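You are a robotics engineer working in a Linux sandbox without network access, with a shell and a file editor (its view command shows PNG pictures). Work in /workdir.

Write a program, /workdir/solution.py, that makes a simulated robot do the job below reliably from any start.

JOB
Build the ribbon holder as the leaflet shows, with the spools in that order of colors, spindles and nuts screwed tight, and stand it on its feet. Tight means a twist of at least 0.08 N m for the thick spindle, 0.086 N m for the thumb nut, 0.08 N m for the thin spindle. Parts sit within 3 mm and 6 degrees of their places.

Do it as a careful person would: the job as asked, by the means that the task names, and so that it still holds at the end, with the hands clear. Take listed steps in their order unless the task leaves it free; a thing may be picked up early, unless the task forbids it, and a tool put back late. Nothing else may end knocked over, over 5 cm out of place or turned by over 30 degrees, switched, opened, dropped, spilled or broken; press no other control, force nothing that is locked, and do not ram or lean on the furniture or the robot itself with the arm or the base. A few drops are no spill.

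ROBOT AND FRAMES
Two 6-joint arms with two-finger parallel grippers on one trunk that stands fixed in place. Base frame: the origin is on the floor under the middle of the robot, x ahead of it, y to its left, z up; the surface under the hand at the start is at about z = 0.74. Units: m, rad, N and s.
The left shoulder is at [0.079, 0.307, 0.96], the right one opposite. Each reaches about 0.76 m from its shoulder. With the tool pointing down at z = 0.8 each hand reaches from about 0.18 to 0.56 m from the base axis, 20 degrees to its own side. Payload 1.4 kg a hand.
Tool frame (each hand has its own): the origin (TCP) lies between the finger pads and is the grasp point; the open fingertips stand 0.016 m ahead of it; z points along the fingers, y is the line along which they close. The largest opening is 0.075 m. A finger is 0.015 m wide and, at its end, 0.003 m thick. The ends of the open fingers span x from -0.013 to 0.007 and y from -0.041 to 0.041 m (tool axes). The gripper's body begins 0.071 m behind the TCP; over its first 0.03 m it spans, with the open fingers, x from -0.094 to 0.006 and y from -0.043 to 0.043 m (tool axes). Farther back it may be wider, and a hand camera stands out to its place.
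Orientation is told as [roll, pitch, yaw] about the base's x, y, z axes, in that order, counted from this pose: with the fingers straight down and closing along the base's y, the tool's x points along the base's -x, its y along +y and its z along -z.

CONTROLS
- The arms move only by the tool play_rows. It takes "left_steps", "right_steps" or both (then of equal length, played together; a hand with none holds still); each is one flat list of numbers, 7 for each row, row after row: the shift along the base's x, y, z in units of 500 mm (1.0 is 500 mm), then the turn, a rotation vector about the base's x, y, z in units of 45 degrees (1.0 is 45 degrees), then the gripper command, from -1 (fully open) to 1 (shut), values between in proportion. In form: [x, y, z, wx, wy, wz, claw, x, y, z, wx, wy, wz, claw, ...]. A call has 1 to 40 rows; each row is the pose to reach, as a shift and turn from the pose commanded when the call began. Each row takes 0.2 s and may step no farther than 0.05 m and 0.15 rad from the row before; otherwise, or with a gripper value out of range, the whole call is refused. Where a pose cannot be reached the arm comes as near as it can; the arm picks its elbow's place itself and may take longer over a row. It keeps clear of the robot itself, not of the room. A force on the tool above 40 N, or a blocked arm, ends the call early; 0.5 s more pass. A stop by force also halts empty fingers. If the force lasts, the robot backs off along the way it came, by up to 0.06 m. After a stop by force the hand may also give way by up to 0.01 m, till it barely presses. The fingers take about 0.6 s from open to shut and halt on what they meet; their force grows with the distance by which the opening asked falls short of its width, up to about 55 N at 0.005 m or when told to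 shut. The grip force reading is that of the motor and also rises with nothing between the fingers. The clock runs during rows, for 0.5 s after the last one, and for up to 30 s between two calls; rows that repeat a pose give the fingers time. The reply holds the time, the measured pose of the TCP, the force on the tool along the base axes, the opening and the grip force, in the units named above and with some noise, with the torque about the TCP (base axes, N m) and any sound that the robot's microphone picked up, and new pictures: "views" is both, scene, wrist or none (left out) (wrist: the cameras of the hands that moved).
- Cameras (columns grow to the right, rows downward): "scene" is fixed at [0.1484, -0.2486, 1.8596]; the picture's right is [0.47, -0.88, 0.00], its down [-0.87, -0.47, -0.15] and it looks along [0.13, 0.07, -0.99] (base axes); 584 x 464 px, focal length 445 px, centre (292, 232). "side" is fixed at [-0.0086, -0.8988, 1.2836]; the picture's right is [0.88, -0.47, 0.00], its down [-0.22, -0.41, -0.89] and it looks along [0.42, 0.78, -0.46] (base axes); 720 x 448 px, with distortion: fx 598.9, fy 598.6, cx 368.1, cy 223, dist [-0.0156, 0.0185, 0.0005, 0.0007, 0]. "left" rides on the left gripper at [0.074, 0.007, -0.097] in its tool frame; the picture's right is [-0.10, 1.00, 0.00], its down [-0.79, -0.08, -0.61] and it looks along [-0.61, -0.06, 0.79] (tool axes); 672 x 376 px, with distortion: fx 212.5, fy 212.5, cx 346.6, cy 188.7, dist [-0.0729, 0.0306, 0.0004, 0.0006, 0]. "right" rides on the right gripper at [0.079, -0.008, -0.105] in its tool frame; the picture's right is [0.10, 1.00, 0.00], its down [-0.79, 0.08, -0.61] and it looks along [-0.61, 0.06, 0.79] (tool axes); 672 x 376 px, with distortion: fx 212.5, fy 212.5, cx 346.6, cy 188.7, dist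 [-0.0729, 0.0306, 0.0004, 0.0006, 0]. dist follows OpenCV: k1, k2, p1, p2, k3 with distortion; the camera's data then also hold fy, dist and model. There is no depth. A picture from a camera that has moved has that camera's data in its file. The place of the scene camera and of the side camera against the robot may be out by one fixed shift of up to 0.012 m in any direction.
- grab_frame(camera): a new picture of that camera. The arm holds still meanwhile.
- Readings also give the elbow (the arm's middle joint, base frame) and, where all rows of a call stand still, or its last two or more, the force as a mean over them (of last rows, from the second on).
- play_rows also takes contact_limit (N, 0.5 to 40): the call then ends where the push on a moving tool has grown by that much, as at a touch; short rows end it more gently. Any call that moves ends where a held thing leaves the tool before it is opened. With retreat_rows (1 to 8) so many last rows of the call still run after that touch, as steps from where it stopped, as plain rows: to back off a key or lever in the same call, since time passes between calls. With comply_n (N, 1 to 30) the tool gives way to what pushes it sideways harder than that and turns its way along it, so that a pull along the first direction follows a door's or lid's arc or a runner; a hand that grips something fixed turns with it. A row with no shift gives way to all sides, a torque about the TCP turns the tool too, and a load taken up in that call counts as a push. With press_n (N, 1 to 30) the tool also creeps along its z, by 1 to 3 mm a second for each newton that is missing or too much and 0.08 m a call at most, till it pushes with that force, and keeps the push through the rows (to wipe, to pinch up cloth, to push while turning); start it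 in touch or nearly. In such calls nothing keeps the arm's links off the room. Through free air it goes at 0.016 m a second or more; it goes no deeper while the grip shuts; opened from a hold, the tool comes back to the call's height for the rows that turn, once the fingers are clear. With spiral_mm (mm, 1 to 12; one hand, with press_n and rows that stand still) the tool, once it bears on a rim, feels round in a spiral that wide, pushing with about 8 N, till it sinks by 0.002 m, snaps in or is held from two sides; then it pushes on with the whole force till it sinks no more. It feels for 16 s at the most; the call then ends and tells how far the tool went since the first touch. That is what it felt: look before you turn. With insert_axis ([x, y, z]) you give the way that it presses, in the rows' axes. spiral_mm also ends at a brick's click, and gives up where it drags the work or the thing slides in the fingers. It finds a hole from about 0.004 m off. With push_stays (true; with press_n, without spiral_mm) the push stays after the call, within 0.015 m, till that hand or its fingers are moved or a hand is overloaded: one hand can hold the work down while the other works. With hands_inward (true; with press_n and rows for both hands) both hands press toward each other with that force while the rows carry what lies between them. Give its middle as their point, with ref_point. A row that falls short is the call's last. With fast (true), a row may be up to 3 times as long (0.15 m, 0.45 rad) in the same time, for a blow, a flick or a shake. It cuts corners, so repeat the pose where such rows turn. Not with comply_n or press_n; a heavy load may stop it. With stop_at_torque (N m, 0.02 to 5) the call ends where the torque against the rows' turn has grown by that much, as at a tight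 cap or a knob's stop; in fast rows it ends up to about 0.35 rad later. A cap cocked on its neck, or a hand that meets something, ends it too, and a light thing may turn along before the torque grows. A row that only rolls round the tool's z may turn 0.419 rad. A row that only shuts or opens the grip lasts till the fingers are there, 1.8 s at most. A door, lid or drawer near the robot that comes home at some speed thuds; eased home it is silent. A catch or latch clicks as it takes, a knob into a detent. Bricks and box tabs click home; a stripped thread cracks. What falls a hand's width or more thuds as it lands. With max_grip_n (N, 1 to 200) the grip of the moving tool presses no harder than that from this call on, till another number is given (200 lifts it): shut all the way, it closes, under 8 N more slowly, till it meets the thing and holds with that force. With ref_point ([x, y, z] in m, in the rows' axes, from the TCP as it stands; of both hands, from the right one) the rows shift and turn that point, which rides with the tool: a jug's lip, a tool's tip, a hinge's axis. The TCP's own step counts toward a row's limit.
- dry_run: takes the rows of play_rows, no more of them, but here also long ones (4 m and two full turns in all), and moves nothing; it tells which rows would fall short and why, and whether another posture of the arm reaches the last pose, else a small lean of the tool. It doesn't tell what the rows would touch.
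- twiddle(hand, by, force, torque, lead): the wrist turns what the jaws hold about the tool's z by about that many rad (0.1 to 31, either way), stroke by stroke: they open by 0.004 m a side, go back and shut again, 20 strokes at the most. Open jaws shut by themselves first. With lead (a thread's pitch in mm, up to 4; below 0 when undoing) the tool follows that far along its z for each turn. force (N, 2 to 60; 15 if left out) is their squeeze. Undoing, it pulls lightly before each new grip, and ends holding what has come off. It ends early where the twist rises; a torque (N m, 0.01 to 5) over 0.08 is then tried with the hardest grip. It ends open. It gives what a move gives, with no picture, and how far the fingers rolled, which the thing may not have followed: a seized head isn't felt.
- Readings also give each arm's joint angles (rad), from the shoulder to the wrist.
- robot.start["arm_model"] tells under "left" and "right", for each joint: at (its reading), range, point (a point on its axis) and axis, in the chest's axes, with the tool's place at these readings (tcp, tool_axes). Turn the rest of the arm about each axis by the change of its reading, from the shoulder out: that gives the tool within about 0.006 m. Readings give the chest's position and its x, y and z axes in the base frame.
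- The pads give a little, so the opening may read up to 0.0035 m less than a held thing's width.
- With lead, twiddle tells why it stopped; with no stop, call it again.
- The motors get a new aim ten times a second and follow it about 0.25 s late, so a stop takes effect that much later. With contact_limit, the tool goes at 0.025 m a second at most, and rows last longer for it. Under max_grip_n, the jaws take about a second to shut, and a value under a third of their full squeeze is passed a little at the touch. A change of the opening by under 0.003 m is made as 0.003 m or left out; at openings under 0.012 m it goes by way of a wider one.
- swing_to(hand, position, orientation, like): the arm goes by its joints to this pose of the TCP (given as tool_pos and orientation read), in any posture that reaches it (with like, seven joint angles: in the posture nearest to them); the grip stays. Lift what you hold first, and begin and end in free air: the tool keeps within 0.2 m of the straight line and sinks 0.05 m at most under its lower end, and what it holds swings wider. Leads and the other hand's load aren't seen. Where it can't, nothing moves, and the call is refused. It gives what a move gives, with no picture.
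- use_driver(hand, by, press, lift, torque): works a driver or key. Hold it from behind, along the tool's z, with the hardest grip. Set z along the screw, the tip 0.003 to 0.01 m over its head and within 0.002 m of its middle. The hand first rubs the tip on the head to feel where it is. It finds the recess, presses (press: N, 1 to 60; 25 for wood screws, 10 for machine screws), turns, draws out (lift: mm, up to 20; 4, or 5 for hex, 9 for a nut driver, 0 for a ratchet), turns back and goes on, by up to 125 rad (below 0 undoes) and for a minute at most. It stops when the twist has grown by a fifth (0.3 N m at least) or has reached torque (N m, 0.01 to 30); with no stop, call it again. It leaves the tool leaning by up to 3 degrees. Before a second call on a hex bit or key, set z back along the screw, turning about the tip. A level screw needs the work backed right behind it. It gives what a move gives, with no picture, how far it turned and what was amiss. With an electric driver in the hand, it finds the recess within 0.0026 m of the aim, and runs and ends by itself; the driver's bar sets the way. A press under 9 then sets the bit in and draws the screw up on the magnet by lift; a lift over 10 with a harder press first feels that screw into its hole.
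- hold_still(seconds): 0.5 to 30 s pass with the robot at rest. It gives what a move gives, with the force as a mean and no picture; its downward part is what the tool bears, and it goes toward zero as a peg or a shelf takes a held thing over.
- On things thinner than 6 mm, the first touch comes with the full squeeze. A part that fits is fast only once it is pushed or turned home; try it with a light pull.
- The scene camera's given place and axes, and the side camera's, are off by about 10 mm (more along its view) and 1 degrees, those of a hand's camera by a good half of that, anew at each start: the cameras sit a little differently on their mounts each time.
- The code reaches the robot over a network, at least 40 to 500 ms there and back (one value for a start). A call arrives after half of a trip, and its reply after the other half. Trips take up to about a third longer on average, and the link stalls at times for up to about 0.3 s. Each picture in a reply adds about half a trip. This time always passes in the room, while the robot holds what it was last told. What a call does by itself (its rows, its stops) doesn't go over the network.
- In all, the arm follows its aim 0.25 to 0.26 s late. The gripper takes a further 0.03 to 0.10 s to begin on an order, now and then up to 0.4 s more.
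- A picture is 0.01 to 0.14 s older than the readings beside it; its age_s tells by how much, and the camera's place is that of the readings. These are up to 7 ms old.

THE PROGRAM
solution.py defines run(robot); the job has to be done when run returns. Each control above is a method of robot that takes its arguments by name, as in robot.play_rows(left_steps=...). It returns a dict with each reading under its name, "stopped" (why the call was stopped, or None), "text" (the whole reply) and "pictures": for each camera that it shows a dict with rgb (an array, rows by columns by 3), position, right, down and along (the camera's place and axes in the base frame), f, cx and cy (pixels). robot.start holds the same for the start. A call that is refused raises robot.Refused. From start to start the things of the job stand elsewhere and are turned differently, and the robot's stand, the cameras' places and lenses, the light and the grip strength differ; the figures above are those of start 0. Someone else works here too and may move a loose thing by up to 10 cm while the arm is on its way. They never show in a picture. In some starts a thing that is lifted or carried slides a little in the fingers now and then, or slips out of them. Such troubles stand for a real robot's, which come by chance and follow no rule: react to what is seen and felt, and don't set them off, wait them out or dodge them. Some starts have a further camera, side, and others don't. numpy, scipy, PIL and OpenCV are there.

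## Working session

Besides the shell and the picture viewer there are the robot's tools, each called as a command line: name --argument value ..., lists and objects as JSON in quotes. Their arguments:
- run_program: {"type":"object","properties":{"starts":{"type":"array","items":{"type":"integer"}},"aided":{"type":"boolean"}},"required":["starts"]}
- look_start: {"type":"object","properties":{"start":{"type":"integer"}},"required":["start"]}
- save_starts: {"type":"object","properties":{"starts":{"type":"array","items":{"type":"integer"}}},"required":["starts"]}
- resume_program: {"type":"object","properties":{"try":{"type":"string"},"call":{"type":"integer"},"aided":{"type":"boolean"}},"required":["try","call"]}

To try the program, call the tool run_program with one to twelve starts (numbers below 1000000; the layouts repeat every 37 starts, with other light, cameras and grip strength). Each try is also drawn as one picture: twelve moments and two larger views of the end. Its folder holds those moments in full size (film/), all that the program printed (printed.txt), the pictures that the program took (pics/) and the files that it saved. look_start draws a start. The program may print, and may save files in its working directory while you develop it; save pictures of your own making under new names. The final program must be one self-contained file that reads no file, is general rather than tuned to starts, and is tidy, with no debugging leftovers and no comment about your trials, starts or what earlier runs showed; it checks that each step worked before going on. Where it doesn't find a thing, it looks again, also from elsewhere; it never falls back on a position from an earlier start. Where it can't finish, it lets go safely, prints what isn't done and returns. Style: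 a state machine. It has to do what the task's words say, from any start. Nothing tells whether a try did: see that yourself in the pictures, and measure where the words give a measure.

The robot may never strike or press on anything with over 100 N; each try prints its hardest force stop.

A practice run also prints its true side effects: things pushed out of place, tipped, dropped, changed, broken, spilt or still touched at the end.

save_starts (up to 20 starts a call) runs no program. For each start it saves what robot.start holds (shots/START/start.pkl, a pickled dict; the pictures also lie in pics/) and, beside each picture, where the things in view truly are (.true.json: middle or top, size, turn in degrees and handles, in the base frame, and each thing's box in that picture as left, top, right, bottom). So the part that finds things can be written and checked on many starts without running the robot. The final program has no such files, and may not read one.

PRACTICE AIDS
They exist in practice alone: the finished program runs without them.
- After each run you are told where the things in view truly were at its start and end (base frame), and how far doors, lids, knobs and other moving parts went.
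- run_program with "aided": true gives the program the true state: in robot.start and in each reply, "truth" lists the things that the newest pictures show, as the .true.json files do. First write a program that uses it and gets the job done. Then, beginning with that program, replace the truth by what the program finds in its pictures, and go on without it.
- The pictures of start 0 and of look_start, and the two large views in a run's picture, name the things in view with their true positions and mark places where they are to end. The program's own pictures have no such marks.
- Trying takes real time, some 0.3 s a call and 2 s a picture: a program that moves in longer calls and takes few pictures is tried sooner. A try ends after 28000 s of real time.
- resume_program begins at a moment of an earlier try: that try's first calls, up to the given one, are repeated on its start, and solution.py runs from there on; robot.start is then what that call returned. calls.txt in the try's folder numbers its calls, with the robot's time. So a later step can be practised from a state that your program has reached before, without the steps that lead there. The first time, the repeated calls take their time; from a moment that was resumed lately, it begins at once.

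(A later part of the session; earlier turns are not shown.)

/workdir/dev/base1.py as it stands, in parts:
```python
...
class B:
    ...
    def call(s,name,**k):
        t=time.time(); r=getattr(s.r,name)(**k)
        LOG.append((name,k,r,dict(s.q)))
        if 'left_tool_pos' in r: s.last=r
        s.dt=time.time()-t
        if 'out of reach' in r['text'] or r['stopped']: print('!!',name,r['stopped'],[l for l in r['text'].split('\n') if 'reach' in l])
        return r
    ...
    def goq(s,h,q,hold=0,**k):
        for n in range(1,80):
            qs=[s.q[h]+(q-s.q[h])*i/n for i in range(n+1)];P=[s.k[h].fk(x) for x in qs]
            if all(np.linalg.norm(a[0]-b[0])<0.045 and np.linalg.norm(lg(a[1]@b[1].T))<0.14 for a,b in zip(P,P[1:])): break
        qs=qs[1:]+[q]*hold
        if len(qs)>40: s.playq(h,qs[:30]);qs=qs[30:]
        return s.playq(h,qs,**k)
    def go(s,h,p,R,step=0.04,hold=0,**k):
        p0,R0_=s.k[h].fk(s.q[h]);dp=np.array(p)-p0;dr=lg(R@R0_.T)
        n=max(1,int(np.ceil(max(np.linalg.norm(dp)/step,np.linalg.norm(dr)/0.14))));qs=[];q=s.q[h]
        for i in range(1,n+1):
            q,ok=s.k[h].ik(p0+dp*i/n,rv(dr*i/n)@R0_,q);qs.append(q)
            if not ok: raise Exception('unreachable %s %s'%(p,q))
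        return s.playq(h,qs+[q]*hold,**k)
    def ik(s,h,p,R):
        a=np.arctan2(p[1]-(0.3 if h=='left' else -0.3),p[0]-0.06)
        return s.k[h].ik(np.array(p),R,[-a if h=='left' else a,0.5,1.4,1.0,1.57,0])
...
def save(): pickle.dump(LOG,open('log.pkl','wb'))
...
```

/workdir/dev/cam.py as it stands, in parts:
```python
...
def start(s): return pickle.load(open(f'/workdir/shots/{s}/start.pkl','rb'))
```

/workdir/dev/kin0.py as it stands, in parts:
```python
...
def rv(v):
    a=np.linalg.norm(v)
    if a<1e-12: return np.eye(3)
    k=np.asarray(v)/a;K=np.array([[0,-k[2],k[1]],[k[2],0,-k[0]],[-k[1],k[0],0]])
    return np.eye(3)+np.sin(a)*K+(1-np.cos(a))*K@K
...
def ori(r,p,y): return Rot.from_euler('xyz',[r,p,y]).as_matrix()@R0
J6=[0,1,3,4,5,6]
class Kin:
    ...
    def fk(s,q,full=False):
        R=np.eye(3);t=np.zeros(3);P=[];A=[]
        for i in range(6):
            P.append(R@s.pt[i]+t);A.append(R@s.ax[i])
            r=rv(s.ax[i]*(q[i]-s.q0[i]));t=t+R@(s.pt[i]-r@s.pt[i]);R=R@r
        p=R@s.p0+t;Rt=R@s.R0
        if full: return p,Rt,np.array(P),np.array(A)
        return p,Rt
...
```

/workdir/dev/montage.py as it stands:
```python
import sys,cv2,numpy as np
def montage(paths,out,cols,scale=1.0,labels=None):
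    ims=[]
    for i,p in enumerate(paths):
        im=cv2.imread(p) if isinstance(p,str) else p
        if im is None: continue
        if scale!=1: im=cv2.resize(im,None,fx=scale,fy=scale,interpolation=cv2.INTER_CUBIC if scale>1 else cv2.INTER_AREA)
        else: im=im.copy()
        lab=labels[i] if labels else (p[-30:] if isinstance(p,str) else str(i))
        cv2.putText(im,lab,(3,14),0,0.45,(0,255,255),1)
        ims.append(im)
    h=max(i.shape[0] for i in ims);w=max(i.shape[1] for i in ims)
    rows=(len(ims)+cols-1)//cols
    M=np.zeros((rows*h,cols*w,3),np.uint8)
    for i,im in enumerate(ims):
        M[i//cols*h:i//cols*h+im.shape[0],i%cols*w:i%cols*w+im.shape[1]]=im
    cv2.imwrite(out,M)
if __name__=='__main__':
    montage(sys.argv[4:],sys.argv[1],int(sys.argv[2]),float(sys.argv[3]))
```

View /tmp/m.png

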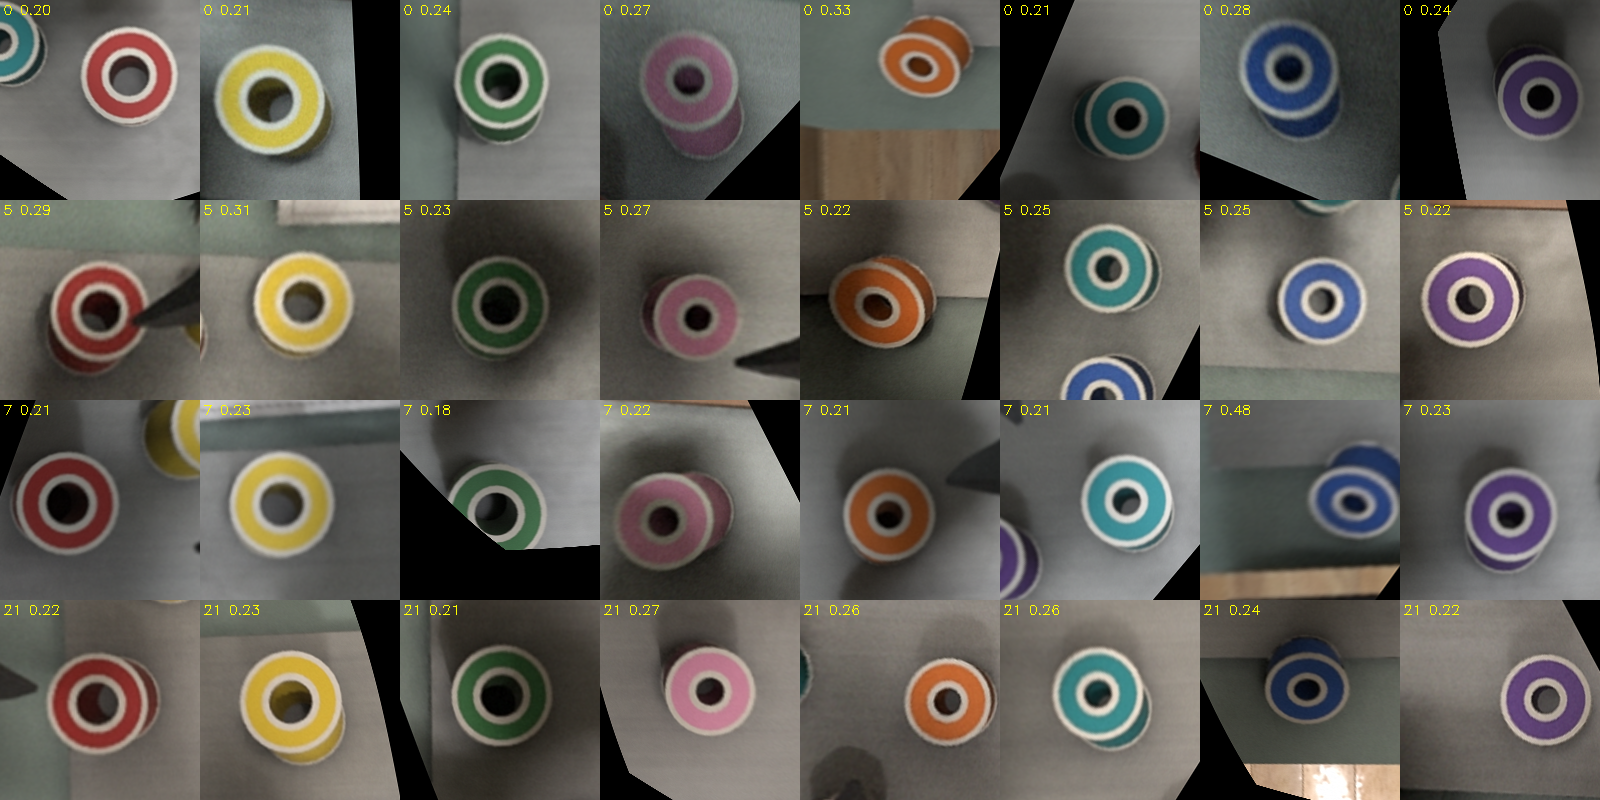

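```bash
cd /workdir; cat > dev/ring0.py <<'E'
import numpy as np,cv2
from kin0 import *
from scipy.ndimage import map_coordinates,gaussian_filter1d
from scipy.optimize import least_squares
def pcam(p,X):
    z=np.maximum(X[...,2],1e-3);x=X[...,0]/z;y=X[...,1]/z
    k1,k2,p1,p2,k3=p['dist'];r2=x*x+y*y;k=1+k1*r2+k2*r2**2
    x,y=x*k+2*p1*x*y+p2*(r2+2*x*x),y*k+p1*(r2+2*y*y)+2*p2*x*y
    return np.stack([p['cx']+p['f']*x,p['cy']+p['fy']*y],-1)
def camR(p): return Rot.from_matrix(np.array([p['right'],p['down'],p['along']]).T).as_matrix()
def samp(im,u): return cv2.remap(im,u[...,0].astype(np.float32),u[...,1].astype(np.float32),cv2.INTER_CUBIC,borderMode=cv2.BORDER_CONSTANT,borderValue=0)
DIM={'broad':(0.012,0.0165,0.025,0.028),'narrow':(0.008,0.0125,0.022,0.025)}
def basis(n):
    a=np.cross(n,[0.3,0.9,0.1]);a/=np.linalg.norm(a);return a,np.cross(n,a)
def coarse(p,c,n,kind,rng=0.035):
    a,b=basis(n);res=0.001;g=np.arange(-rng-0.032,rng+0.032,res);A,Bq=np.meshgrid(g,g)
    im=samp(p['rgb'].astype(np.float32),pcam(p,c+A[...,None]*a+Bq[...,None]*b))
    W=np.log(im.min(2).clip(0)+15)
    best=(-1,)
    for s in (0.85,0.92,1,1.08,1.16):
        h,ri,ro,R=np.array(DIM[kind])*s/res
        g2=np.arange(-32,33);r=np.hypot(*np.meshgrid(g2,g2))
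        T=cv2.GaussianBlur((((r>h)&(r<ri))|((r>ro)&(r<R))).astype(np.float32),(0,0),1.2);M=((r>h+1)&(r<R-1)).astype(np.float32)
        m=np.nan_to_num(cv2.matchTemplate(W,T,cv2.TM_CCOEFF_NORMED,mask=M),posinf=0,neginf=0);m[m>1]=0
        _,v,_,l=cv2.minMaxLoc(m)
        if v>best[0]: best=(v,(c+g[l[0]+32]*a+g[l[1]+32]*b)/s)
    return best
def fit_ring(p,c,n,kind,N=32):
    im=cv2.GaussianBlur(p['rgb'].astype(np.float32),(0,0),0.6)
    h,ri,ro,R=DIM[kind];ang=np.arange(N)*2*np.pi/N;n0=n
    for it,L in enumerate((0.003,0.002,0.002)):
        a,b=basis(n);D=np.cos(ang)[:,None]*a+np.sin(ang)[:,None]*b;Tn=np.cross(n,D)
        col=np.median(samp(im,pcam(p,(c+D*(ri+ro)/2)[None]))[0],0);wh=np.median(samp(im,pcam(p,(c+D*(ri+h)/2)[None]))[0],0)
        w=(wh-col)/(np.sum((wh-col)**2)+1e-6)
        rr=np.r_[np.full(N,ri),np.full(N,ro)];sg=np.r_[-np.ones(N),np.ones(N)];D2=np.r_[D,D];t=np.linspace(-L,L,21)
        u=pcam(p,c+(rr[:,None]+t)[...,None]*D2[:,None]);v=samp(im,u)@w
        g=gaussian_filter1d(np.gradient(v,axis=1),1.5,axis=1,mode='nearest')*sg[:,None]
        k=g.argmax(1);kk=k.clip(1,19);i=np.arange(2*N);g0,g1,g2=g[i,kk-1],g[i,kk],g[i,kk+1]
        tt=t[kk]+(t[1]-t[0])*np.clip(0.5*(g0-g2)/(g0-2*g1+g2-1e-9),-1,1)
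        ok=(k==kk)&(g1>0.4*np.median(g1))&(u[:,10,0]>3)&(u[:,10,0]<668)&(u[:,10,1]>3)&(u[:,10,1]<372)
        X=c+(rr+tt)[:,None]*D2;U=pcam(p,X);tg=pcam(p,X+1e-4*np.r_[Tn,Tn])-U;nr=np.c_[tg[:,1],-tg[:,0]];nr/=np.linalg.norm(nr,axis=1)[:,None]
        if ok.sum()<20: return None
        def f(x):
            Rr=rv(x[3]*a+x[4]*b)
            return np.r_[np.sum((pcam(p,c+x[:3]+((rr+sg*x[5])[:,None]*D2)@Rr.T)-U)*nr,1)[ok],np.cross(Rr@n,n0)*2]
        s=least_squares(f,np.zeros(6),x_scale=[.001,.001,.001,.05,.05,.001],loss='soft_l1',f_scale=0.2,max_nfev=12)
        c=c+s.x[:3];n=rv(s.x[3]*a+s.x[4]*b)@n
    r=s.fun[:-3]
    return dict(c=c,n=n,rms=np.sqrt(np.mean(r**2)),frac=(np.abs(r)<0.5).sum()/(2*N),col=col,wh=wh,bias=s.x[5])
E
cat > dev/an1.py <<'E'
import sys; sys.path.insert(0,'/workdir/dev')
from ring0 import *;import pickle
OUT={}
for s in [0,5,7,21]:
    L=pickle.load(open(f'runs/004_start{s}/log.pkl','rb'))
    S=[t for t in L[0][2]['truth'] if 'spool' in t['name']]
    obs=[];prev=None
    for li,(n,a,r,q) in enumerate(L):
        for h,p in r['pictures'].items():
            if h not in('left','right'): continue
            Rc=camR(p);o=[]
            for j,t in enumerate(S):
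                if t['tilt']: continue
                c=np.array(t['centre']);c[2]=t['foot_top_z'][1];cc=Rc.T@(c-p['position']);u=pcam(p,cc)
                if cc[2]<0.05 or np.linalg.norm(cc)>0.5 or not(10<u[0]<660 and 10<u[1]<366): continue
                kind=t['name'].split()[0];v,c1=coarse(p,cc,Rc[2],kind)
                if v<0.5: continue
                f=fit_ring(p,c1,Rc[2],kind)
                if f and f['frac']>0.85: f['j']=j;f['v']=v;o.append(f)
            obs.append(dict(h=h,o=o,p={k:v for k,v in p.items() if k!='rgb'},r={k:v for k,v in r.items() if k.startswith(h)},li=li,qc=q and q[h],qprev=li>1 and L[li-1][3][h]))
    print(s,[len(o['o']) for o in obs],np.median([f['rms'] for o in obs for f in o['o']]),np.median([f['bias'] for o in obs for f in o['o']]))
    OUT[s]=(obs,S,{k:v for k,v in L[0][2].items() if k!='pictures'})
pickle.dump(OUT,open('/tmp/obs1.pkl','wb'))
E
time python3 dev/an1.py
```

```text
0 [1, 1, 3, 3, 4, 5, 4, 3, 3, 4, 4, 4, 2, 4, 6, 5, 5, 3, 4, 4, 5, 4, 5, 5, 4, 6, 4, 5, 4, 5, 5, 3, 4, 4, 4, 4, 4, 3, 5, 4, 3, 5, 2, 3, 3, 4, 4, 4, 0, 3, 0, 6, 2, 2, 4, 2, 3, 0, 1, 1, 4, 3, 2, 5, 2, 1, 0, 2, 2, 2, 1, 2, 2, 2, 5, 4, 1, 2, 2, 0, 1, 3] 0.22650682194750635 3.063322350721593e-05
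5 [0, 6, 5, 3, 5, 4, 5, 4, 3, 6, 3, 4, 5, 5, 2, 6, 5, 2, 4, 5, 3, 3, 3, 5, 5, 1, 3, 5, 4, 3, 4, 4, 5, 4, 2, 6, 4, 4, 5, 4, 3, 2, 1, 0, 5, 2, 5, 3, 3, 5, 5, 5, 4, 3, 2, 1, 3, 3, 3, 1, 4, 1, 0, 3, 1, 4, 1, 3, 3, 1, 3, 4, 2, 1, 3, 5, 1, 2, 4, 2, 2, 4] 0.2018258993681315 0.00017406727526936652
7 [1, 5, 3, 4, 2, 5, 5, 4, 1, 5, 3, 5, 5, 4, 4, 4, 2, 3, 2, 4, 2, 3, 4, 4, 3, 2, 3, 3, 4, 4, 6, 3, 2, 4, 2, 2, 3, 5, 3, 3, 3, 3, 2, 3, 3, 3, 1, 4, 2, 0, 2, 1, 0, 3, 5, 4, 2, 0, 3, 3, 5, 1, 6, 3, 2, 1, 3, 2, 2, 3, 1, 2, 2, 0, 5, 4, 3, 4, 3, 3, 4, 4] 0.22794711225680098 1.7350895759064384e-05
21 [1, 1, 2, 2, 3, 4, 5, 5, 5, 5, 6, 4, 4, 5, 3, 5, 4, 4, 3, 6, 4, 5, 4, 5, 3, 5, 5, 4, 2, 4, 2, 2, 3, 3, 6, 5, 2, 4, 6, 3, 4, 3, 3, 3, 4, 5, 3, 3, 2, 1, 4, 3, 3, 4, 2, 4, 1, 3, 3, 1, 2, 4, 3, 1, 0, 2, 0, 2, 1, 5, 5, 3, 3, 3, 3, 4, 2, 3, 4, 1, 4, 1] 0.2062052410532654 0.00016601419884379383
real	1m12.173s
user	1m10.664s
sys	0m1.607s
```

```bash
cd /workdir; cat > dev/an2.py <<'E'
import sys; sys.path.insert(0,'/workdir/dev')
from ring0 import *;import pickle
np.set_printoptions(suppress=True,linewidth=200,precision=2)
OUT=pickle.load(open('/tmp/obs1.pkl','rb'))
def grav(k,q):
    p,R,P,A=k.fk(q,True)
    pts=[((P[1]+P[2])/2,1.2,1),((P[2]+P[3])/2,1.0,2),((P[3]+P[4])/2,0.45,3),((P[4]+P[5])/2,0.4,4),(P[5]+R[:,2]*0.04,0.7,5)]
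    t=np.zeros(6)
    for c,m,l in pts:
        for j in range(l+1): t[j]+=np.cross(c-P[j],[0,0,-9.81*m])@A[j]
    return t
def prep(s,h):
    obs,S,st=OUT[s];k=Kin(st,h);O=[o for o in obs if o['h']==h and o['o'] and o['li']>0]
    tc=[];Rc=[]
    for o in O:
        p=np.array(o['r'][h+'_tool_pos']);R=ori(*o['r'][h+'_orientation']);tc.append(R.T@(o['p']['position']-p));Rc.append(R.T@camR(o['p']))
    tc=np.mean(tc,0);Rc=Rot.from_matrix(Rc).mean().as_matrix()
    for o in O:
        R=camR(o['p'])@Rc.T;p=o['p']['position']-R@tc
        o['q']=k.ik(p,R,np.array(o['r'][h+'_joint angles'])[J6])[0];o['g']=grav(k,o['q']);o['dir']=np.sign(o['qc']-o['qprev'])
    C=np.array([t['centre'][:2]+[0.749+(0.0325 if 'broad' in t['name'] else 0.02)] for t in S])
    return k,O,tc,Rc,C
def res(o,pc,Rcam,C):
    out=[]
    for f in o['o']:
        X=Rcam.T@(C[f['j']]-pc);d=np.linalg.norm(f['c']);dx=np.linalg.norm(X)
        e=np.cross(X/dx,f['c']/d)*212;out+=list(e)+[(dx/d-1)*20]
    return out
if __name__=='__main__':
  for s in OUT:
    for h in ['left','right']:
        k,O,tc,Rc,C=prep(s,h)
        for name,use in [('off',[0,1]),('+grav',[0,1,2]),('+sign',[0,1,2,3]),('+dir',[0,1,2,3,4]),('+scale',[0,1,2,3,4,5])]:
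            def f(x):
                x=x.reshape(-1,6);P=np.zeros((6,6));P[use]=x[:len(use)];CC=C+np.r_[x[len(use):].ravel()].reshape(8,3)*1e-3;r=[]
                for o in O:
                    q=o['q']+np.radians(P[0]+P[2]*o['g']+P[3]*np.tanh(o['g']/0.1)+P[4]*o['dir']+P[5]*(o['q']-[0,0.6,1.2,1,1.57,0]));p,R=k.fk(q)
                    r+=res(o,p+R@(tc+P[1,:3]*1e-3),R@Rc@rv(np.radians(P[1,3:])),CC)
                return np.r_[r,x[:len(use)].ravel()*0.02,x[len(use):].ravel()*0.5]
            n=6*len(use)+24;so=least_squares(f,np.zeros(n),loss='soft_l1',f_scale=1,max_nfev=8,diff_step=None)
            r=so.fun[:-n].reshape(-1,4);print(s,h,name,'med px %.2f'%np.median(np.linalg.norm(r[:,:3],axis=1)),'dist %.3f'%np.median(r[:,3]/20))
        print(so.x[:36].reshape(6,6))
    if s==5: break
E
time python3 dev/an2.py
```

```text
0 left off med px 0.77 dist -0.014
0 left +grav med px 3.38 dist -0.047
0 left +sign med px 2.99 dist -0.037
0 left +dir med px 2.60 dist -0.037
0 left +scale med px 1.93 dist -0.034
[[-0.04 -1.05 -0.03  0.71 -0.11 -0.64]
 [ 0.96  0.34 -0.63  1.88  0.56  0.51]
 [ 0.   -0.05  0.08  1.44  0.3  -0.  ]
 [-0.   -1.05 -0.03  0.73  1.1  -0.  ]
 [-0.23 -0.04 -0.05 -0.05 -0.18  0.08]
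 [-0.62  1.38 -0.25 -1.49 -0.53  0.52]]
0 right off med px 0.91 dist -0.010
0 right +grav med px 1.91 dist -0.021
0 right +sign med px 1.91 dist -0.021
0 right +dir med px 1.84 dist -0.022
0 right +scale med px 1.71 dist -0.023
[[-0.06  0.03  0.    0.   -0.18 -1.05]
 [ 0.16  0.1   0.01  0.61  1.23 -0.68]
 [ 0.    0.03  0.13  0.11 -0.03  0.  ]
 [-0.    0.03  0.    0.03  0.   -0.  ]
 [-0.06 -0.01  0.1   0.1  -0.11  0.03]
 [-0.2  -0.06  0.   -0.03  0.05 -0.1 ]]
5 left off med px 0.73 dist -0.010
5 left +grav med px 0.70 dist -0.002
5 left +sign med px 0.66 dist -0.001
5 left +dir med px 0.57 dist -0.002
5 left +scale med px 0.67 dist -0.011
[[ 0.68 -0.04 -1.55  5.24  1.26 -1.03]
 [ 3.73  2.02 -2.78 -0.47  2.39 -1.56]
 [-0.    0.2  -0.34  0.66  0.55 -0.  ]
 [ 0.   -0.04 -1.55  0.18  0.15 -0.  ]
 [-0.08 -0.08 -0.02 -0.05 -0.02 -0.23]
 [-1.21 -1.5   0.56 -0.94 -0.88  0.17]]
5 right off med px 1.00 dist -0.012
5 right +grav med px 1.55 dist -0.017
5 right +sign med px 1.52 dist -0.017
5 right +dir med px 1.44 dist -0.019
5 right +scale med px 1.14 dist -0.020
[[-0.25  0.14  0.13  0.29  0.78  0.11]
 [-0.07  0.22  0.03 -0.02  0.86  0.22]
 [ 0.    0.06  0.06 -0.06 -0.01  0.  ]
 [-0.    0.14  0.13  0.3   0.14  0.  ]
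 [-0.11 -0.07 -0.02 -0.02 -0.05 -0.13]
 [-0.34 -0.1   0.14  0.2   0.01 -0.35]]
real	1m14.121s
user	1m27.328s
sys	0m0.092s
```

```bash
cd /workdir; cat > dev/an3.py <<'E'
import os; os.environ['OPENBLAS_NUM_THREADS']='1'
from an2 import *
def fkv(k,Q):
    n=len(Q);R=np.tile(np.eye(3),(n,1,1));t=np.zeros((n,3))
    for i in range(6):
        r=Rot.from_rotvec(np.outer(Q[:,i]-k.q0[i],k.ax[i])).as_matrix();t=t+np.einsum('nij,nj->ni',R,k.pt[i]-r@k.pt[i]);R=R@r
    return R@k.p0+t,R@k.R0
def gn(f,x,nprior,it=8):
    for i in range(it):
        r=f(x);J=np.array([(f(x+1e-4*e)-r)/1e-4 for e in np.eye(len(x))]).T
        w=1/(1+(r/(5 if i<3 else 1))**2);w[-nprior:]=1
        H=J.T@(J*w[:,None]);x=x-np.linalg.solve(H,J.T@(w*r))
    return x,f(x),np.sqrt(np.diag(np.linalg.inv(H)))*0.5
if __name__=='__main__':
  for s in OUT:
    for h in ['left','right']:
        k,O,tc,Rc,C=prep(s,h)
        Q=np.array([o['q'] for o in O]);G=np.array([o['g'] for o in O]);D=np.array([o['dir'] for o in O])
        I=np.array([i for i,o in enumerate(O) for f in o['o']]);Jx=np.array([f['j'] for o in O for f in o['o']]);M=np.array([f['c'] for o in O for f in o['o']]);d=np.linalg.norm(M,axis=1)
        txt=''
        for name,use in [('off',[0,1]),('+grav',[0,1,2]),('+sign',[0,1,2,3]),('+dir',[0,1,2,3,4]),('+scale',[0,1,2,3,4,5]),('+intr',[0,1,2,3,4,6])]:
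            def f(x):
                P=np.zeros((7,6));P[use]=x[:6*len(use)].reshape(-1,6);CC=C+x[6*len(use):].reshape(8,3)*1e-3
                p,R=fkv(k,Q+np.radians(P[0]+P[2]*G+P[3]*np.tanh(G/0.1)+P[4]*D+P[5]*(Q-[0,0.6,1.2,1,1.57,0])))
                pc=p+R@(tc+P[1,:3]*1e-3);RC=R@Rc@rv(np.radians(P[1,3:]))
                X=np.einsum('nji,nj->ni',RC[I],CC[Jx]-pc[I]);r2=(X[:,0]**2+X[:,1]**2)/X[:,2]**2
                X=X*np.c_[1+0.01*P[6,0]+0.01*P[6,2]*r2,1+0.01*P[6,1]+0.01*P[6,2]*r2,np.ones(len(X))]+np.outer(X[:,2],[P[6,3],P[6,4],0])/212;dx=np.linalg.norm(X,axis=1)
                r=np.c_[np.cross(X/dx[:,None],M/d[:,None])*212,(dx/d-1)*10]
                pr=np.ones((7,6))*0.1;pr[3]=0.5
                return np.r_[r.ravel(),(P*pr)[use].ravel(),x[6*len(use):]*1]
            n=6*len(use)+24;x,r,sd=gn(f,np.zeros(n),n)
            r=r[:-n].reshape(-1,4);txt+=' %s %.2f'%(name,np.median(np.linalg.norm(r[:,:3],axis=1)))
            if name=='+intr': X=x;SD=sd;RR=r
        print(s,h,txt,'dist %.3f'%np.median(RR[:,3]/10))
        for i,nm in enumerate(['off','cam','grav','sign','dir','intr']): print('  %5s'%nm,X[6*i:6*i+6],'+-',SD[6*i:6*i+6])
E
cd dev; time python3 an3.py
```

```text
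0 left  off 0.80 +grav 0.79 +sign 0.74 +dir 0.42 +scale 0.41 +intr 0.41 dist -0.011
    off [-0.38 -0.49  0.92 -0.71 -0.04 -1.35] +- [0.04 1.01 1.01 0.31 0.05 1.85]
    cam [ 14.73   1.95 -20.19   0.25   0.67  -0.65] +- [0.55 4.26 0.97 0.15 1.13 1.47]
   grav [ 0.    0.03 -0.07  0.41  0.77 -0.  ] +- [5.   0.01 0.05 0.12 0.45 5.  ]
   sign [ 0.   -0.02  0.04  0.55  0.05 -0.  ] +- [1.   0.98 0.98 0.3  0.07 1.  ]
    dir [-0.15 -0.06  0.   -0.07 -0.12 -0.1 ] +- [0.01 0.01 0.01 0.01 0.01 0.03]
   intr [ 0.56  0.8   0.31 -0.53 -1.24  0.  ] +- [0.25 0.29 0.15 0.32 0.6  5.  ]
0 right  off 1.02 +grav 0.94 +sign 0.78 +dir 0.52 +scale 0.50 +intr 0.54 dist -0.009
    off [-1.05  1.16 -1.28  0.44 -1.69 -1.62] +- [0.05 1.06 1.12 0.35 0.07 1.87]
    cam [ 6.56 -0.28  1.41 -0.25  1.3  -1.42] +- [0.66 4.24 1.36 0.21 1.15 1.48]
   grav [ 0.   -0.05  0.16 -0.   -1.74  0.  ] +- [5.   0.02 0.1  0.23 0.77 5.  ]
   sign [ 0.    0.05 -0.05  0.83  0.25  0.  ] +- [1.   0.98 0.98 0.31 0.12 1.  ]
    dir [-0.13 -0.07 -0.02 -0.03 -0.1  -0.23] +- [0.01 0.02 0.02 0.02 0.02 0.04]
   intr [ 0.9   0.3   0.04 -0.05 -0.93  0.  ] +- [0.36 0.38 0.2  0.45 0.85 5.  ]
5 left  off 1.35 +grav 0.88 +sign 0.82 +dir 0.77 +scale 0.65 +intr 0.73 dist -0.005
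    off [ 0.46  3.62 -1.46  2.84  1.14 -0.66] +- [0.05 1.02 1.04 0.15 0.05 1.88]
    cam [  6.4    1.79 -14.6   -0.46   2.09  -1.22] +- [0.68 4.23 1.19 0.14 1.16 1.49]
   grav [ 0.   -0.19 -0.2   0.09 -1.52  0.  ] +- [5.   0.01 0.08 0.16 0.58 5.  ]
   sign [ 0.    0.14 -0.06  0.18 -0.1   0.  ] +- [1.   0.98 0.98 0.03 0.09 1.  ]
    dir [-0.17 -0.04 -0.   -0.04 -0.1  -0.08] +- [0.02 0.02 0.01 0.01 0.02 0.03]
   intr [-0.36 -0.32  0.08 -1.58 -1.21  0.  ] +- [0.28 0.29 0.18 0.39 0.7  5.  ]
5 right  off 1.01 +grav 1.06 +sign 1.06 +dir 0.51 +scale 0.50 +intr 0.52 dist -0.013
    off [-0.31  0.67  1.45  0.06  1.16  0.3 ] +- [0.04 1.05 1.07 0.69 0.07 1.95]
    cam [-0.07  0.15  0.09  0.12  0.69  0.51] +- [0.63 4.17 1.39 0.23 1.19 1.54]
   grav [ 0.    0.01 -0.23  0.48 -0.93  0.  ] +- [5.   0.02 0.07 0.16 0.81 5.  ]
   sign [0.   0.03 0.06 0.8  0.21 0.  ] +- [1.   0.98 0.98 0.7  0.11 1.  ]
    dir [-0.14 -0.06  0.   -0.02 -0.08 -0.27] +- [0.01 0.01 0.02 0.02 0.02 0.04]
   intr [ 0.51  0.58  0.15 -0.69  0.79  0.  ] +- [0.32 0.36 0.24 0.51 1.02 5.  ]
7 left  off 1.31 +grav 1.00 +sign 0.90 +dir 0.63 +scale 0.56 +intr 0.61 dist -0.005
    off [ 0.33  0.68  1.05  0.54  0.47 -2.9 ] +- [0.05 1.02 1.02 0.16 0.05 2.06]
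    cam [-9.67  0.85  0.53 -0.33  0.41  0.02] +- [0.6  4.06 1.18 0.18 1.26 1.63]
   grav [ 0.   -0.06 -0.27  0.6  -1.11  0.  ] +- [5.   0.01 0.06 0.15 0.58 5.  ]
   sign [0.   0.03 0.04 0.14 0.02 0.  ] +- [1.   0.98 0.98 0.02 0.09 1.  ]
    dir [-0.16 -0.09 -0.01 -0.04 -0.17 -0.18] +- [0.01 0.03 0.02 0.02 0.02 0.03]
   intr [ 0.27  0.36  0.45 -0.58 -1.08  0.  ] +- [0.3  0.31 0.16 0.38 0.78 5.  ]
7 right  off 0.83 +grav 0.79 +sign 0.82 +dir 0.54 +scale 0.55 +intr 0.57 dist -0.014
    off [-0.24  0.06  0.79  0.62  0.4  -3.17] +- [0.05 1.06 1.12 0.99 0.08 1.85]
    cam [ 8.48 -1.6  -1.28 -0.31  0.52 -0.7 ] +- [0.61 4.25 1.38 0.25 1.14 1.47]
   grav [ 0.    0.05 -0.26  1.07 -1.54  0.  ] +- [5.   0.02 0.1  0.19 0.65 5.  ]
   sign [0.   0.   0.03 0.04 0.49 0.  ] +- [1.   0.98 0.98 0.98 0.1  1.  ]
    dir [-0.12 -0.06  0.03 -0.02 -0.18 -0.19] +- [0.01 0.01 0.02 0.02 0.02 0.04]
   intr [ 0.99  0.8   0.27 -0.46  0.22  0.  ] +- [0.34 0.4  0.2  0.41 1.03 5.  ]
21 left  off 1.19 +grav 0.95 +sign 0.91 +dir 0.59 +scale 0.52 +intr 0.57 dist -0.013
    off [ 0.8   1.16 -0.2   0.29  1.67 -0.77] +- [0.04 1.01 1.02 0.13 0.04 1.93]
    cam [ 1.19  0.29 -5.91  0.32 -0.54 -0.02] +- [0.54 4.19 1.14 0.14 1.17 1.53]
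   grav [ 0.   -0.08 -0.02  0.08 -3.3   0.  ] +- [5.   0.01 0.06 0.15 0.48 5.  ]
   sign [ 0.    0.05 -0.01  0.14  0.42  0.  ] +- [1.   0.98 0.98 0.03 0.08 1.  ]
    dir [-0.16 -0.08  0.01 -0.02 -0.12 -0.16] +- [0.01 0.02 0.01 0.01 0.02 0.03]
   intr [-0.26 -0.32 -0.01 -0.48 -1.48  0.  ] +- [0.26 0.26 0.13 0.31 0.68 5.  ]
21 right  off 1.16 +grav 0.87 +sign 0.85 +dir 0.66 +scale 0.62 +intr 0.68 dist -0.007
    off [ 0.99 -1.62  1.67 -3.71 -0.29 -3.26] +- [0.05 1.06 1.12 0.51 0.08 1.93]
    cam [ 1.25 -2.39 -5.02  0.02 -1.3   1.16] +- [0.67 4.18 1.29 0.18 1.18 1.53]
   grav [ 0.    0.13 -0.13 -0.01 -0.09 -0.  ] +- [5.   0.02 0.1  0.2  0.74 5.  ]
   sign [ 0.   -0.06  0.07  0.34  0.06 -0.  ] +- [1.   0.98 0.98 0.55 0.1  1.  ]
    dir [-0.13 -0.03  0.   -0.   -0.08 -0.17] +- [0.01 0.01 0.02 0.02 0.02 0.05]
   intr [ 1.86  1.91  0.51 -0.71 -0.39  0.  ] +- [0.34 0.35 0.22 0.43 0.85 5.  ]
real	0m7.981s
user	0m7.801s
sys	0m0.096s
```

```bash
cd /workdir; cat > dev/e3.py <<'E'
def run(robot):
    b=B(robot);T=robot.start['truth']
    rack=np.array([t['centre'] for t in T if 'thick' in t['name']][0]);pp=np.array([t['centre'] for t in T if 'plain' in t['name']][0])
    try:
        h='right'
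        q=b.q['left'].copy();q[1:]=[0,1.5,1.3,1.57,0];b.goq('left',q);q[0]=-0.6;b.goq('left',q)
        q=b.q[h].copy();q[1:]=[0,1.5,1.3,1.57,0];b.goq(h,q)
        q0,ok=b.ik(h,[0.4,-0.05,0.97],ori(0,0,0.6));b.goq(h,q0)
        q0,ok=b.ik(h,[0.4,-0.05,0.87],ori(0,0,0.6));b.goq(h,q0)
        for d in [0.04]+[0.002]*8+[0.01]*3+[-0.03]+[-0.003]*16+[-0.01]*3+[0.03]+[0.003]*16:
            b.goq(h,b.q[h]+d*np.array([0.5,1,-1,1,1,1]))
        b.call('hold_still',seconds=3)
        for j in range(6):
            for d in [0.06,0.01,0.01,0.002,0.002,-0.07,-0.01,-0.01,-0.002,-0.002]:
                b.goq(h,b.q[h]+d*np.eye(6)[j]*(0.5 if j==0 else 1))
        b.go(h,[0.36,-0.05,0.95],ori(0,0,0.6))
        for g in [-1,-0.5,0,0.5,1]:
            b.grip[h]=g;b.goq(h,b.q[h],views='wrist')
        b.grip[h]=-1
        # other hand looks at it
        q,ok=b.ik('left',[0.36,0.13,0.93],ori(0,0,0));R=rv([0,0,-np.pi/2])@ori(0,-0.7,0)
        q,ok=b.ik('left',[0.36,0.15,0.93],R);print(ok,q);b.goq('left',q)
        for yaw in [-1.0,0,1.57,2.4]:
            b.go(h,[0.36,-0.05,0.93],ori(0,0,yaw));b.call('grab_frame',camera='left')
    finally: save()
E
cat dev/kin0.py dev/base1.py dev/e3.py > solution.py
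```

```text
(no output)
```

run_program --starts '[21]' --aided true

```text
start 21: the program ran to its end; ended at 152 s after 130 calls; force stops 0; side effects: none; picture: runs/005_start21/film.png
truly, at the start (base frame, m): threaded end panel middle [0.434, -0.002, 0.755], turned -90.0 degrees; broad ribbon spool middle [0.494, 0.404, 0.765], turned 69.0 degrees; broad ribbon spool middle [0.583, 0.366, 0.765], turned -61.0 degrees; broad ribbon spool middle [0.342, 0.396, 0.765], turned 28.0 degrees; narrow ribbon spool middle [0.452, 0.196, 0.759], turned -76.0 degrees; narrow ribbon spool middle [0.536, 0.133, 0.759], turned -173.0 degrees; narrow ribbon spool middle [0.548, 0.252, 0.759], turned -28.0 degrees; narrow ribbon spool middle [0.25, 0.337, 0.756], turned 106.0 degrees; narrow ribbon spool middle [0.315, 0.049, 0.759], turned -16.0 degrees; cross rail middle [0.322, -0.361, 0.815], turned -90.0 degrees; plain end panel middle [0.453, -0.302, 0.794], turned -90.0 degrees; thick spindle middle [0.323, -0.261, 0.822], turned -90.0 degrees; thumb nut middle [0.404, -0.13, 0.757], turned 117.0 degrees; thin spindle middle [0.323, -0.311, 0.822], turned -90.0 degrees; thumb nut middle [0.588, 0.008, 0.757], turned 103.0 degrees; ribbon holder project board middle [0.449, -0.002, 0.752], turned -90.0 degrees
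truly, at the end (base frame, m): threaded end panel middle [0.434, -0.002, 0.755], turned -90.0 degrees; broad ribbon spool middle [0.494, 0.404, 0.765], turned 69.0 degrees; broad ribbon spool middle [0.583, 0.366, 0.765], turned -61.0 degrees; broad ribbon spool middle [0.342, 0.396, 0.765], turned 28.0 degrees; narrow ribbon spool middle [0.452, 0.196, 0.759], turned -76.0 degrees; narrow ribbon spool middle [0.536, 0.133, 0.759], turned -173.0 degrees; narrow ribbon spool middle [0.548, 0.252, 0.759], turned -28.0 degrees; narrow ribbon spool middle [0.25, 0.337, 0.756], turned 106.0 degrees; narrow ribbon spool middle [0.315, 0.049, 0.759], turned -16.0 degrees; cross rail middle [0.322, -0.361, 0.815], turned -90.0 degrees; plain end panel middle [0.453, -0.302, 0.794], turned -90.0 degrees; thick spindle middle [0.323, -0.261, 0.822], turned -90.0 degrees; thumb nut middle [0.404, -0.13, 0.757], turned 117.0 degrees; thin spindle middle [0.323, -0.311, 0.822], turned -90.0 degrees; thumb nut middle [0.588, 0.008, 0.757], turned 103.0 degrees; ribbon holder project board middle [0.449, -0.002, 0.752], turned -90.0 degrees
True [ 0.24972864  0.11590702  1.95239139  0.86796079  0.89654673 -1.24886027]
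```

```bash
cd /workdir; python3 - <<'E'
import sys; sys.path.insert(0,'dev')
from kin0 import *;import pickle,cv2
from montage import montage
np.set_printoptions(suppress=True,linewidth=200,precision=1)
L=pickle.load(open('runs/005_start21/log.pkl','rb'));k=Kin(L[0][2],'right')
pq=None
for i,(n,a,r,q) in enumerate(L[1:120]):
    if 'right_tool_pos' not in r: continue
    qr=np.array(r['right_joint angles'])[J6]
    m=k.ik(np.array(r['right_tool_pos']),ori(*r['right_orientation']),qr)[0]
    if pq is not None:
        dc=(q['right']-pq[0])*1000
        if i<58: print(i,'dcmd %5.1f'%dc[1],'dmeas',(m-pq[1])*1000,'lag',(q['right']-m)*1000)
        else:
            j=np.abs(dc).argmax();print('j%d %.0f: %.1f lag %.1f oth %.1f'%(j,dc[j],(m-pq[1])[j]*1000,(q['right']-m)[j]*1000,np.abs(np.delete(m-pq[1],j)).max()*1000),end=' | ' if (i-57)%5 else '\n')
    pq=(q['right'],m)
ims=[r['pictures'][c]['rgb'][...,::-1] for n,a,r,q in L[1:] for c in r['pictures']]
g=lambda im:(255*(im/255.)**0.6).astype(np.uint8)
montage([g(i[100:376,130:530]) for i in ims[:5:2]]+[g(i[0:276,130:530]) for i in ims[6:]],'/tmp/m.png',3,1.5)
E
```

```text
1 dcmd   0.0 dmeas [0. 0. 0. 0. 0. 0.] lag [-0.4  0.1 -0.2  0.   0.  -0.4]
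2 dcmd -308.9 dmeas [  -7.1 -298.7  -11.3  -17.7   -2.  -525.7] lag [  6.7 -10.  -16.1  11.1  12.5 -28.6]
3 dcmd 957.9 dmeas [   68.8   942.5 -1049.8   213.7     9.     -3.2] lag [  4.7   5.3 -40.2   3.3   4.3   5.3]
4 dcmd -125.6 dmeas [   0.3 -107.1  622.2 -261.8    5.5   -1.1] lag [  4.4 -13.1  -0.8 -19.1  -1.2   6.4]
5 dcmd  40.0 dmeas [ 20.6  -0.1 -24.5   0.1  26.4  29.7] lag [  3.7  27.  -16.3  20.8  12.4  16.7]
6 dcmd   2.0 dmeas [-0.1  5.2 -1.6  5.8  4.4  4.9] lag [  4.8  23.7 -16.7  17.   10.   13.8]
7 dcmd   2.0 dmeas [ 0.3 10.7 -9.8 14.3  1.   3.3] lag [ 5.5 15.  -8.9  4.7 11.  12.5]
8 dcmd   2.0 dmeas [ 0.1 -0.5  0.4  0.  -0.   0.1] lag [  6.4  17.5 -11.3   6.7  13.   14.4]
9 dcmd   2.0 dmeas [ 0.3 -0.1  0.2 -0.1 -0.   0.3] lag [  7.1  19.6 -13.5   8.8  15.   16.1]
10 dcmd   2.0 dmeas [ 1.6  0.5 -0.7  0.4 10.7  9.6] lag [  6.5  21.1 -14.8  10.4   6.3   8.5]
11 dcmd   2.0 dmeas [ 0.5  0.2 -0.4  0.2 -0.   0.5] lag [  7.   22.9 -16.4  12.2   8.3  10. ]
12 dcmd   2.0 dmeas [ 0.6  0.4 -0.7  0.3  1.  -0.4] lag [  7.4  24.5 -17.7  13.9   9.3  12.4]
13 dcmd   2.0 dmeas [ 0.8  0.2  0.1 -0.2 -0.   0.8] lag [  7.7  26.4 -19.8  16.1  11.3  13.6]
14 dcmd  10.0 dmeas [ 7.3 10.9 -7.5 10.2 10.4 14.3] lag [  5.3  25.5 -22.3  15.9  10.9   9.3]
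15 dcmd  10.0 dmeas [  4.8  14.1 -16.5  14.    9.4  11.8] lag [  5.5  21.4 -15.9  11.8  11.5   7.5]
16 dcmd  10.0 dmeas [  3.6  10.8 -14.   13.3   7.8   3.6] lag [  6.9  20.5 -11.9   8.5  13.7  13.8]
17 dcmd -30.0 dmeas [-5.5 -2.5  4.4 -5.9 -5.2 -6.6] lag [ -2.5  -7.   13.8 -15.6 -11.1  -9.6]
18 dcmd  -3.0 dmeas [-0.1  0.7  5.3 -8.5 -2.5 -4.1] lag [ -4.  -10.7  11.5 -10.  -11.5  -8.5]
19 dcmd  -3.0 dmeas [-0.1  0.4 -0.8  0.3  0.  -0.1] lag [ -5.3 -14.1  15.3 -13.4 -14.6 -11.4]
20 dcmd  -3.0 dmeas [-0.3 -1.3  2.1 -1.4 -3.8 -3.4] lag [ -6.5 -15.8  16.2 -15.  -13.8 -11. ]
21 dcmd  -3.0 dmeas [-2.1  0.8 -0.6 -1.5 -9.5 -8.2] lag [ -5.9 -19.6  19.8 -16.5  -7.3  -5.9]
22 dcmd  -3.0 dmeas [ 0.2 -2.6  6.7 -9.1  0.4  0.2] lag [ -7.6 -20.   16.  -10.4 -10.7  -9.1]
23 dcmd  -3.0 dmeas [-0.8  0.7  5.5 -1.2 -0.4 -0.8] lag [ -8.3 -23.7  13.6 -12.2 -13.3 -11.3]
24 dcmd  -3.0 dmeas [-2.6  0.4 -1.  -0.3 -6.5 -7.6] lag [ -7.2 -27.1  17.5 -14.8  -9.8  -6.7]
25 dcmd  -3.0 dmeas [ 0.1 -0.4  0.7 -0.4  0.1 -1.9] lag [ -8.8 -29.7  19.8 -17.4 -12.9  -7.7]
26 dcmd  -3.0 dmeas [ -1.2  -3.9  14.3 -12.4  -1.9   0.8] lag [ -9.1 -28.7   8.5  -8.  -14.  -11.6]
27 dcmd  -3.0 dmeas [-5.7 -4.5  6.2 -6.4 -6.5 -3.7] lag [ -4.9 -27.3   5.4  -4.7 -10.5 -10.9]
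28 dcmd  -3.0 dmeas [-0.4  1.4 -2.9  0.2 -1.7 -4.4] lag [ -6.  -31.7  11.2  -7.8 -11.8  -9.5]
29 dcmd  -3.0 dmeas [ 0.3 -0.3  0.2  0.1  1.  -0.7] lag [ -7.8 -34.4  14.  -11.  -15.9 -11.8]
30 dcmd  -3.0 dmeas [-1.  -7.2  7.2 -6.7 -7.3 -7. ] lag [ -8.3 -30.2   9.8  -7.3 -11.6  -7.8]
31 dcmd  -3.0 dmeas [-0.7  1.4 -1.5  1.1 -1.  -0.7] lag [ -9.1 -34.6  14.4 -11.4 -13.5 -10.1]
32 dcmd  -3.0 dmeas [-5.2 -7.7  9.3 -8.  -6.6 -1.2] lag [ -5.5 -29.9   8.1  -6.4  -9.9 -11.9]
33 dcmd  -3.0 dmeas [-0.3 -0.6 -0.8  0.1 -3.8 -4.3] lag [ -6.7 -32.3  11.9  -9.5  -9.1 -10.7]
34 dcmd -10.0 dmeas [-2.5 -1.4 -2.7  1.7 -7.6 -9.5] lag [ -9.2 -40.8  24.6 -21.1 -11.6 -11.1]
35 dcmd -10.0 dmeas [ -3.6 -17.4  21.3 -18.2  -6.2 -10.6] lag [-10.5 -33.4  13.2 -12.9 -15.4 -10.5]
36 dcmd -10.0 dmeas [ -5.7 -15.2  14.2 -13.3 -10.5  -6.7] lag [ -9.8 -28.2   9.   -9.7 -14.8 -13.8]
37 dcmd  30.0 dmeas [ 4.4  3.7 -7.9  8.3  6.9  4.4] lag [  0.8  -1.9 -13.1  12.    8.3  11.8]
38 dcmd   3.0 dmeas [ 1.1 -2.2  3.4 -0.   3.9  2.1] lag [  1.2   3.3 -19.5  15.    7.4  12.7]
39 dcmd   3.0 dmeas [-0.2  0.5  0.3  1.3  0.9  3.8] lag [  2.9   5.8 -22.7  16.8   9.5  11.9]
40 dcmd   3.0 dmeas [ 0.  -1.9  2.9 -3.   2.   3. ] lag [  4.4  10.7 -28.7  22.8  10.4  11.9]
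41 dcmd   3.0 dmeas [  1.1   4.3 -18.5  16.4   4.8   5.1] lag [  4.8   9.3 -13.2   9.4   8.6   9.8]
42 dcmd   3.0 dmeas [-0.2 -0.1  0.2  2.  -0.1  1.8] lag [  6.5  12.4 -16.3  10.4  11.7  11. ]
43 dcmd   3.0 dmeas [ 1.1 -1.8 -5.9  1.9  4.2  6.1] lag [  6.9  17.2 -13.5  11.5  10.5   7.9]
44 dcmd   3.0 dmeas [ 0.   1.6 -2.9  3.3 -0.1  2. ] lag [  8.4  18.6 -13.5  11.1  13.6   8.9]
45 dcmd   3.0 dmeas [ 5.5  4.1 -5.   6.4  6.7  1.5] lag [  4.3  17.5 -11.5   7.8   9.9  10.3]
46 dcmd   3.0 dmeas [-0.1  1.8 -2.8  3.  -0.1 -0.1] lag [  5.9  18.8 -11.7   7.8  13.   13.4]
47 dcmd   3.0 dmeas [  1.   12.9 -15.5   9.1   4.5   8. ] lag [ 6.4  8.8  0.8  1.7 11.6  8.4]
48 dcmd   3.0 dmeas [ 1.7 -2.2  4.  -1.6  3.  -0.3] lag [ 6.2 14.  -6.2  6.3 11.6 11.7]
49 dcmd   3.0 dmeas [ 0.6 -0.4  0.7  1.2  3.8  4.6] lag [ 7.1 17.5 -9.8  8.2 10.8 10.1]
50 dcmd   3.0 dmeas [ 1.8  1.1 -0.9  5.1  2.5  4.8] lag [  6.8  19.4 -12.    6.   11.2   8.3]
51 dcmd   3.0 dmeas [ 0.3  0.6 -1.1  0.5 -0.   0.3] lag [  7.9  21.7 -13.8   8.5  14.3  10.9]
52 dcmd   3.0 dmeas [ 4.1  6.2 -5.7  6.   5.5  1.1] lag [  5.3  18.6 -11.1   5.5  11.7  12.8]
53 dcmd   3.0 dmeas [ 0.1 -0.4  1.6 -0.7  2.7  7.1] lag [  6.7  22.  -15.7   9.2  12.    8.7]
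54 dcmd   0.0 dmeas [ 0.6  0.6 -0.7  0.1 -0.   0.6] lag [  6.1  21.4 -15.1   9.1  12.1   8.1]
55 dcmd   0.0 dmeas [30.8  3.  -4.8  4.7 -0.2 -1.2] lag [  5.2  18.3 -10.2   4.4  12.2   9.2]
56 dcmd   0.0 dmeas [ 3.3  1.6  0.9 -2.1  3.9  1.3] lag [  6.9  16.8 -11.1   6.5   8.3   7.9]
57 dcmd   0.0 dmeas [ 4.8 -2.1  3.  -0.8 -1.2  3.8] lag [  7.1  18.9 -14.1   7.2   9.5   4.1]
j0 1: 3.0 lag 5.1 oth 2.5 | j0 1: 1.8 lag 4.3 oth 2.2 | j0 -35: -26.6 lag -4.1 oth 5.7 | j0 -5: -2.4 lag -6.6 oth 2.2 | j0 -5: -6.0 lag -5.6 oth 1.9
j0 -1: -0.5 lag -6.2 oth 3.0 | j0 -1: -0.5 lag -6.7 oth 3.9 | j1 60: 58.1 lag 17.0 oth 7.5 | j1 10: 0.7 lag 26.4 oth 1.7 | j1 10: 17.4 lag 19.0 oth 2.2
j1 2: 1.0 lag 20.0 oth 1.1 | j1 2: -0.3 lag 22.3 oth 0.6 | j1 -70: -16.6 lag -31.1 oth 2.3 | j1 -10: -8.9 lag -32.2 oth 4.1 | j1 -10: -4.5 lag -37.8 oth 3.9
j1 -2: -6.9 lag -32.8 oth 2.2 | j1 -2: 0.3 lag -35.2 oth 1.0 | j2 60: 44.7 lag 13.4 oth 7.8 | j2 10: 22.2 lag 1.2 oth 3.7 | j2 10: -1.0 lag 12.2 oth 2.4
j2 2: 4.6 lag 9.7 oth 1.7 | j2 2: 0.6 lag 11.1 oth 0.3 | j2 -70: -48.8 lag -10.1 oth 3.6 | j2 -10: -10.0 lag -10.0 oth 3.0 | j2 -10: -20.1 lag 0.0 oth 2.2
j2 -2: 3.4 lag -5.3 oth 3.9 | j2 -2: -1.3 lag -6.0 oth 1.0 | j3 60: 43.9 lag 18.1 oth 3.0 | j3 10: 21.1 lag 7.0 oth 1.0 | j3 10: 3.0 lag 14.0 oth 1.5
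j3 2: -0.8 lag 16.7 oth 2.3 | j3 2: 13.6 lag 5.2 oth 1.9 | j3 -70: -48.5 lag -16.3 oth 3.2 | j3 -10: -24.1 lag -2.2 oth 0.9 | j3 -10: 1.8 lag -14.0 oth 3.4
j3 -2: -2.7 lag -13.4 oth 2.6 | j3 -2: 1.7 lag -17.0 oth 4.8 | j4 60: 43.7 lag 21.8 oth 8.5 | j4 10: 20.4 lag 11.4 oth 2.5 | j4 10: 8.2 lag 13.2 oth 2.4
j4 2: 2.0 lag 13.3 oth 1.3 | j4 2: 0.0 lag 15.2 oth 1.8 | j4 -70: -36.2 lag -18.5 oth 0.8 | j4 -10: -15.6 lag -12.9 oth 6.9 | j4 -10: -7.1 lag -15.7 oth 5.1
j4 -2: -7.0 lag -10.8 oth 0.8 | j4 -2: -2.0 lag -10.8 oth 0.4 | j5 60: 42.0 lag 20.2 oth 2.8 | j5 10: 21.2 lag 9.0 oth 0.4 | j5 10: 6.9 lag 12.1 oth 1.4
j5 2: 1.9 lag 12.2 oth 1.0 | j5 2: 0.0 lag 14.2 oth 0.3 | j5 -70: -37.7 lag -18.1 oth 0.7 | j5 -10: -14.9 lag -13.1 oth 2.3 | j5 -10: -11.8 lag -11.4 oth 2.5
j5 -2: -1.9 lag -11.5 oth 0.9 | j5 -2: -5.5 lag -7.9 oth 3.5 | j1 -212: -218.9 lag -13.2 oth 121.6 | j0 0: -0.7 lag 2.7 oth 10.5 | j0 0: 0.3 lag 2.4 oth 3.6
j0 0: -0.6 lag 3.0 oth 4.9 | 
```

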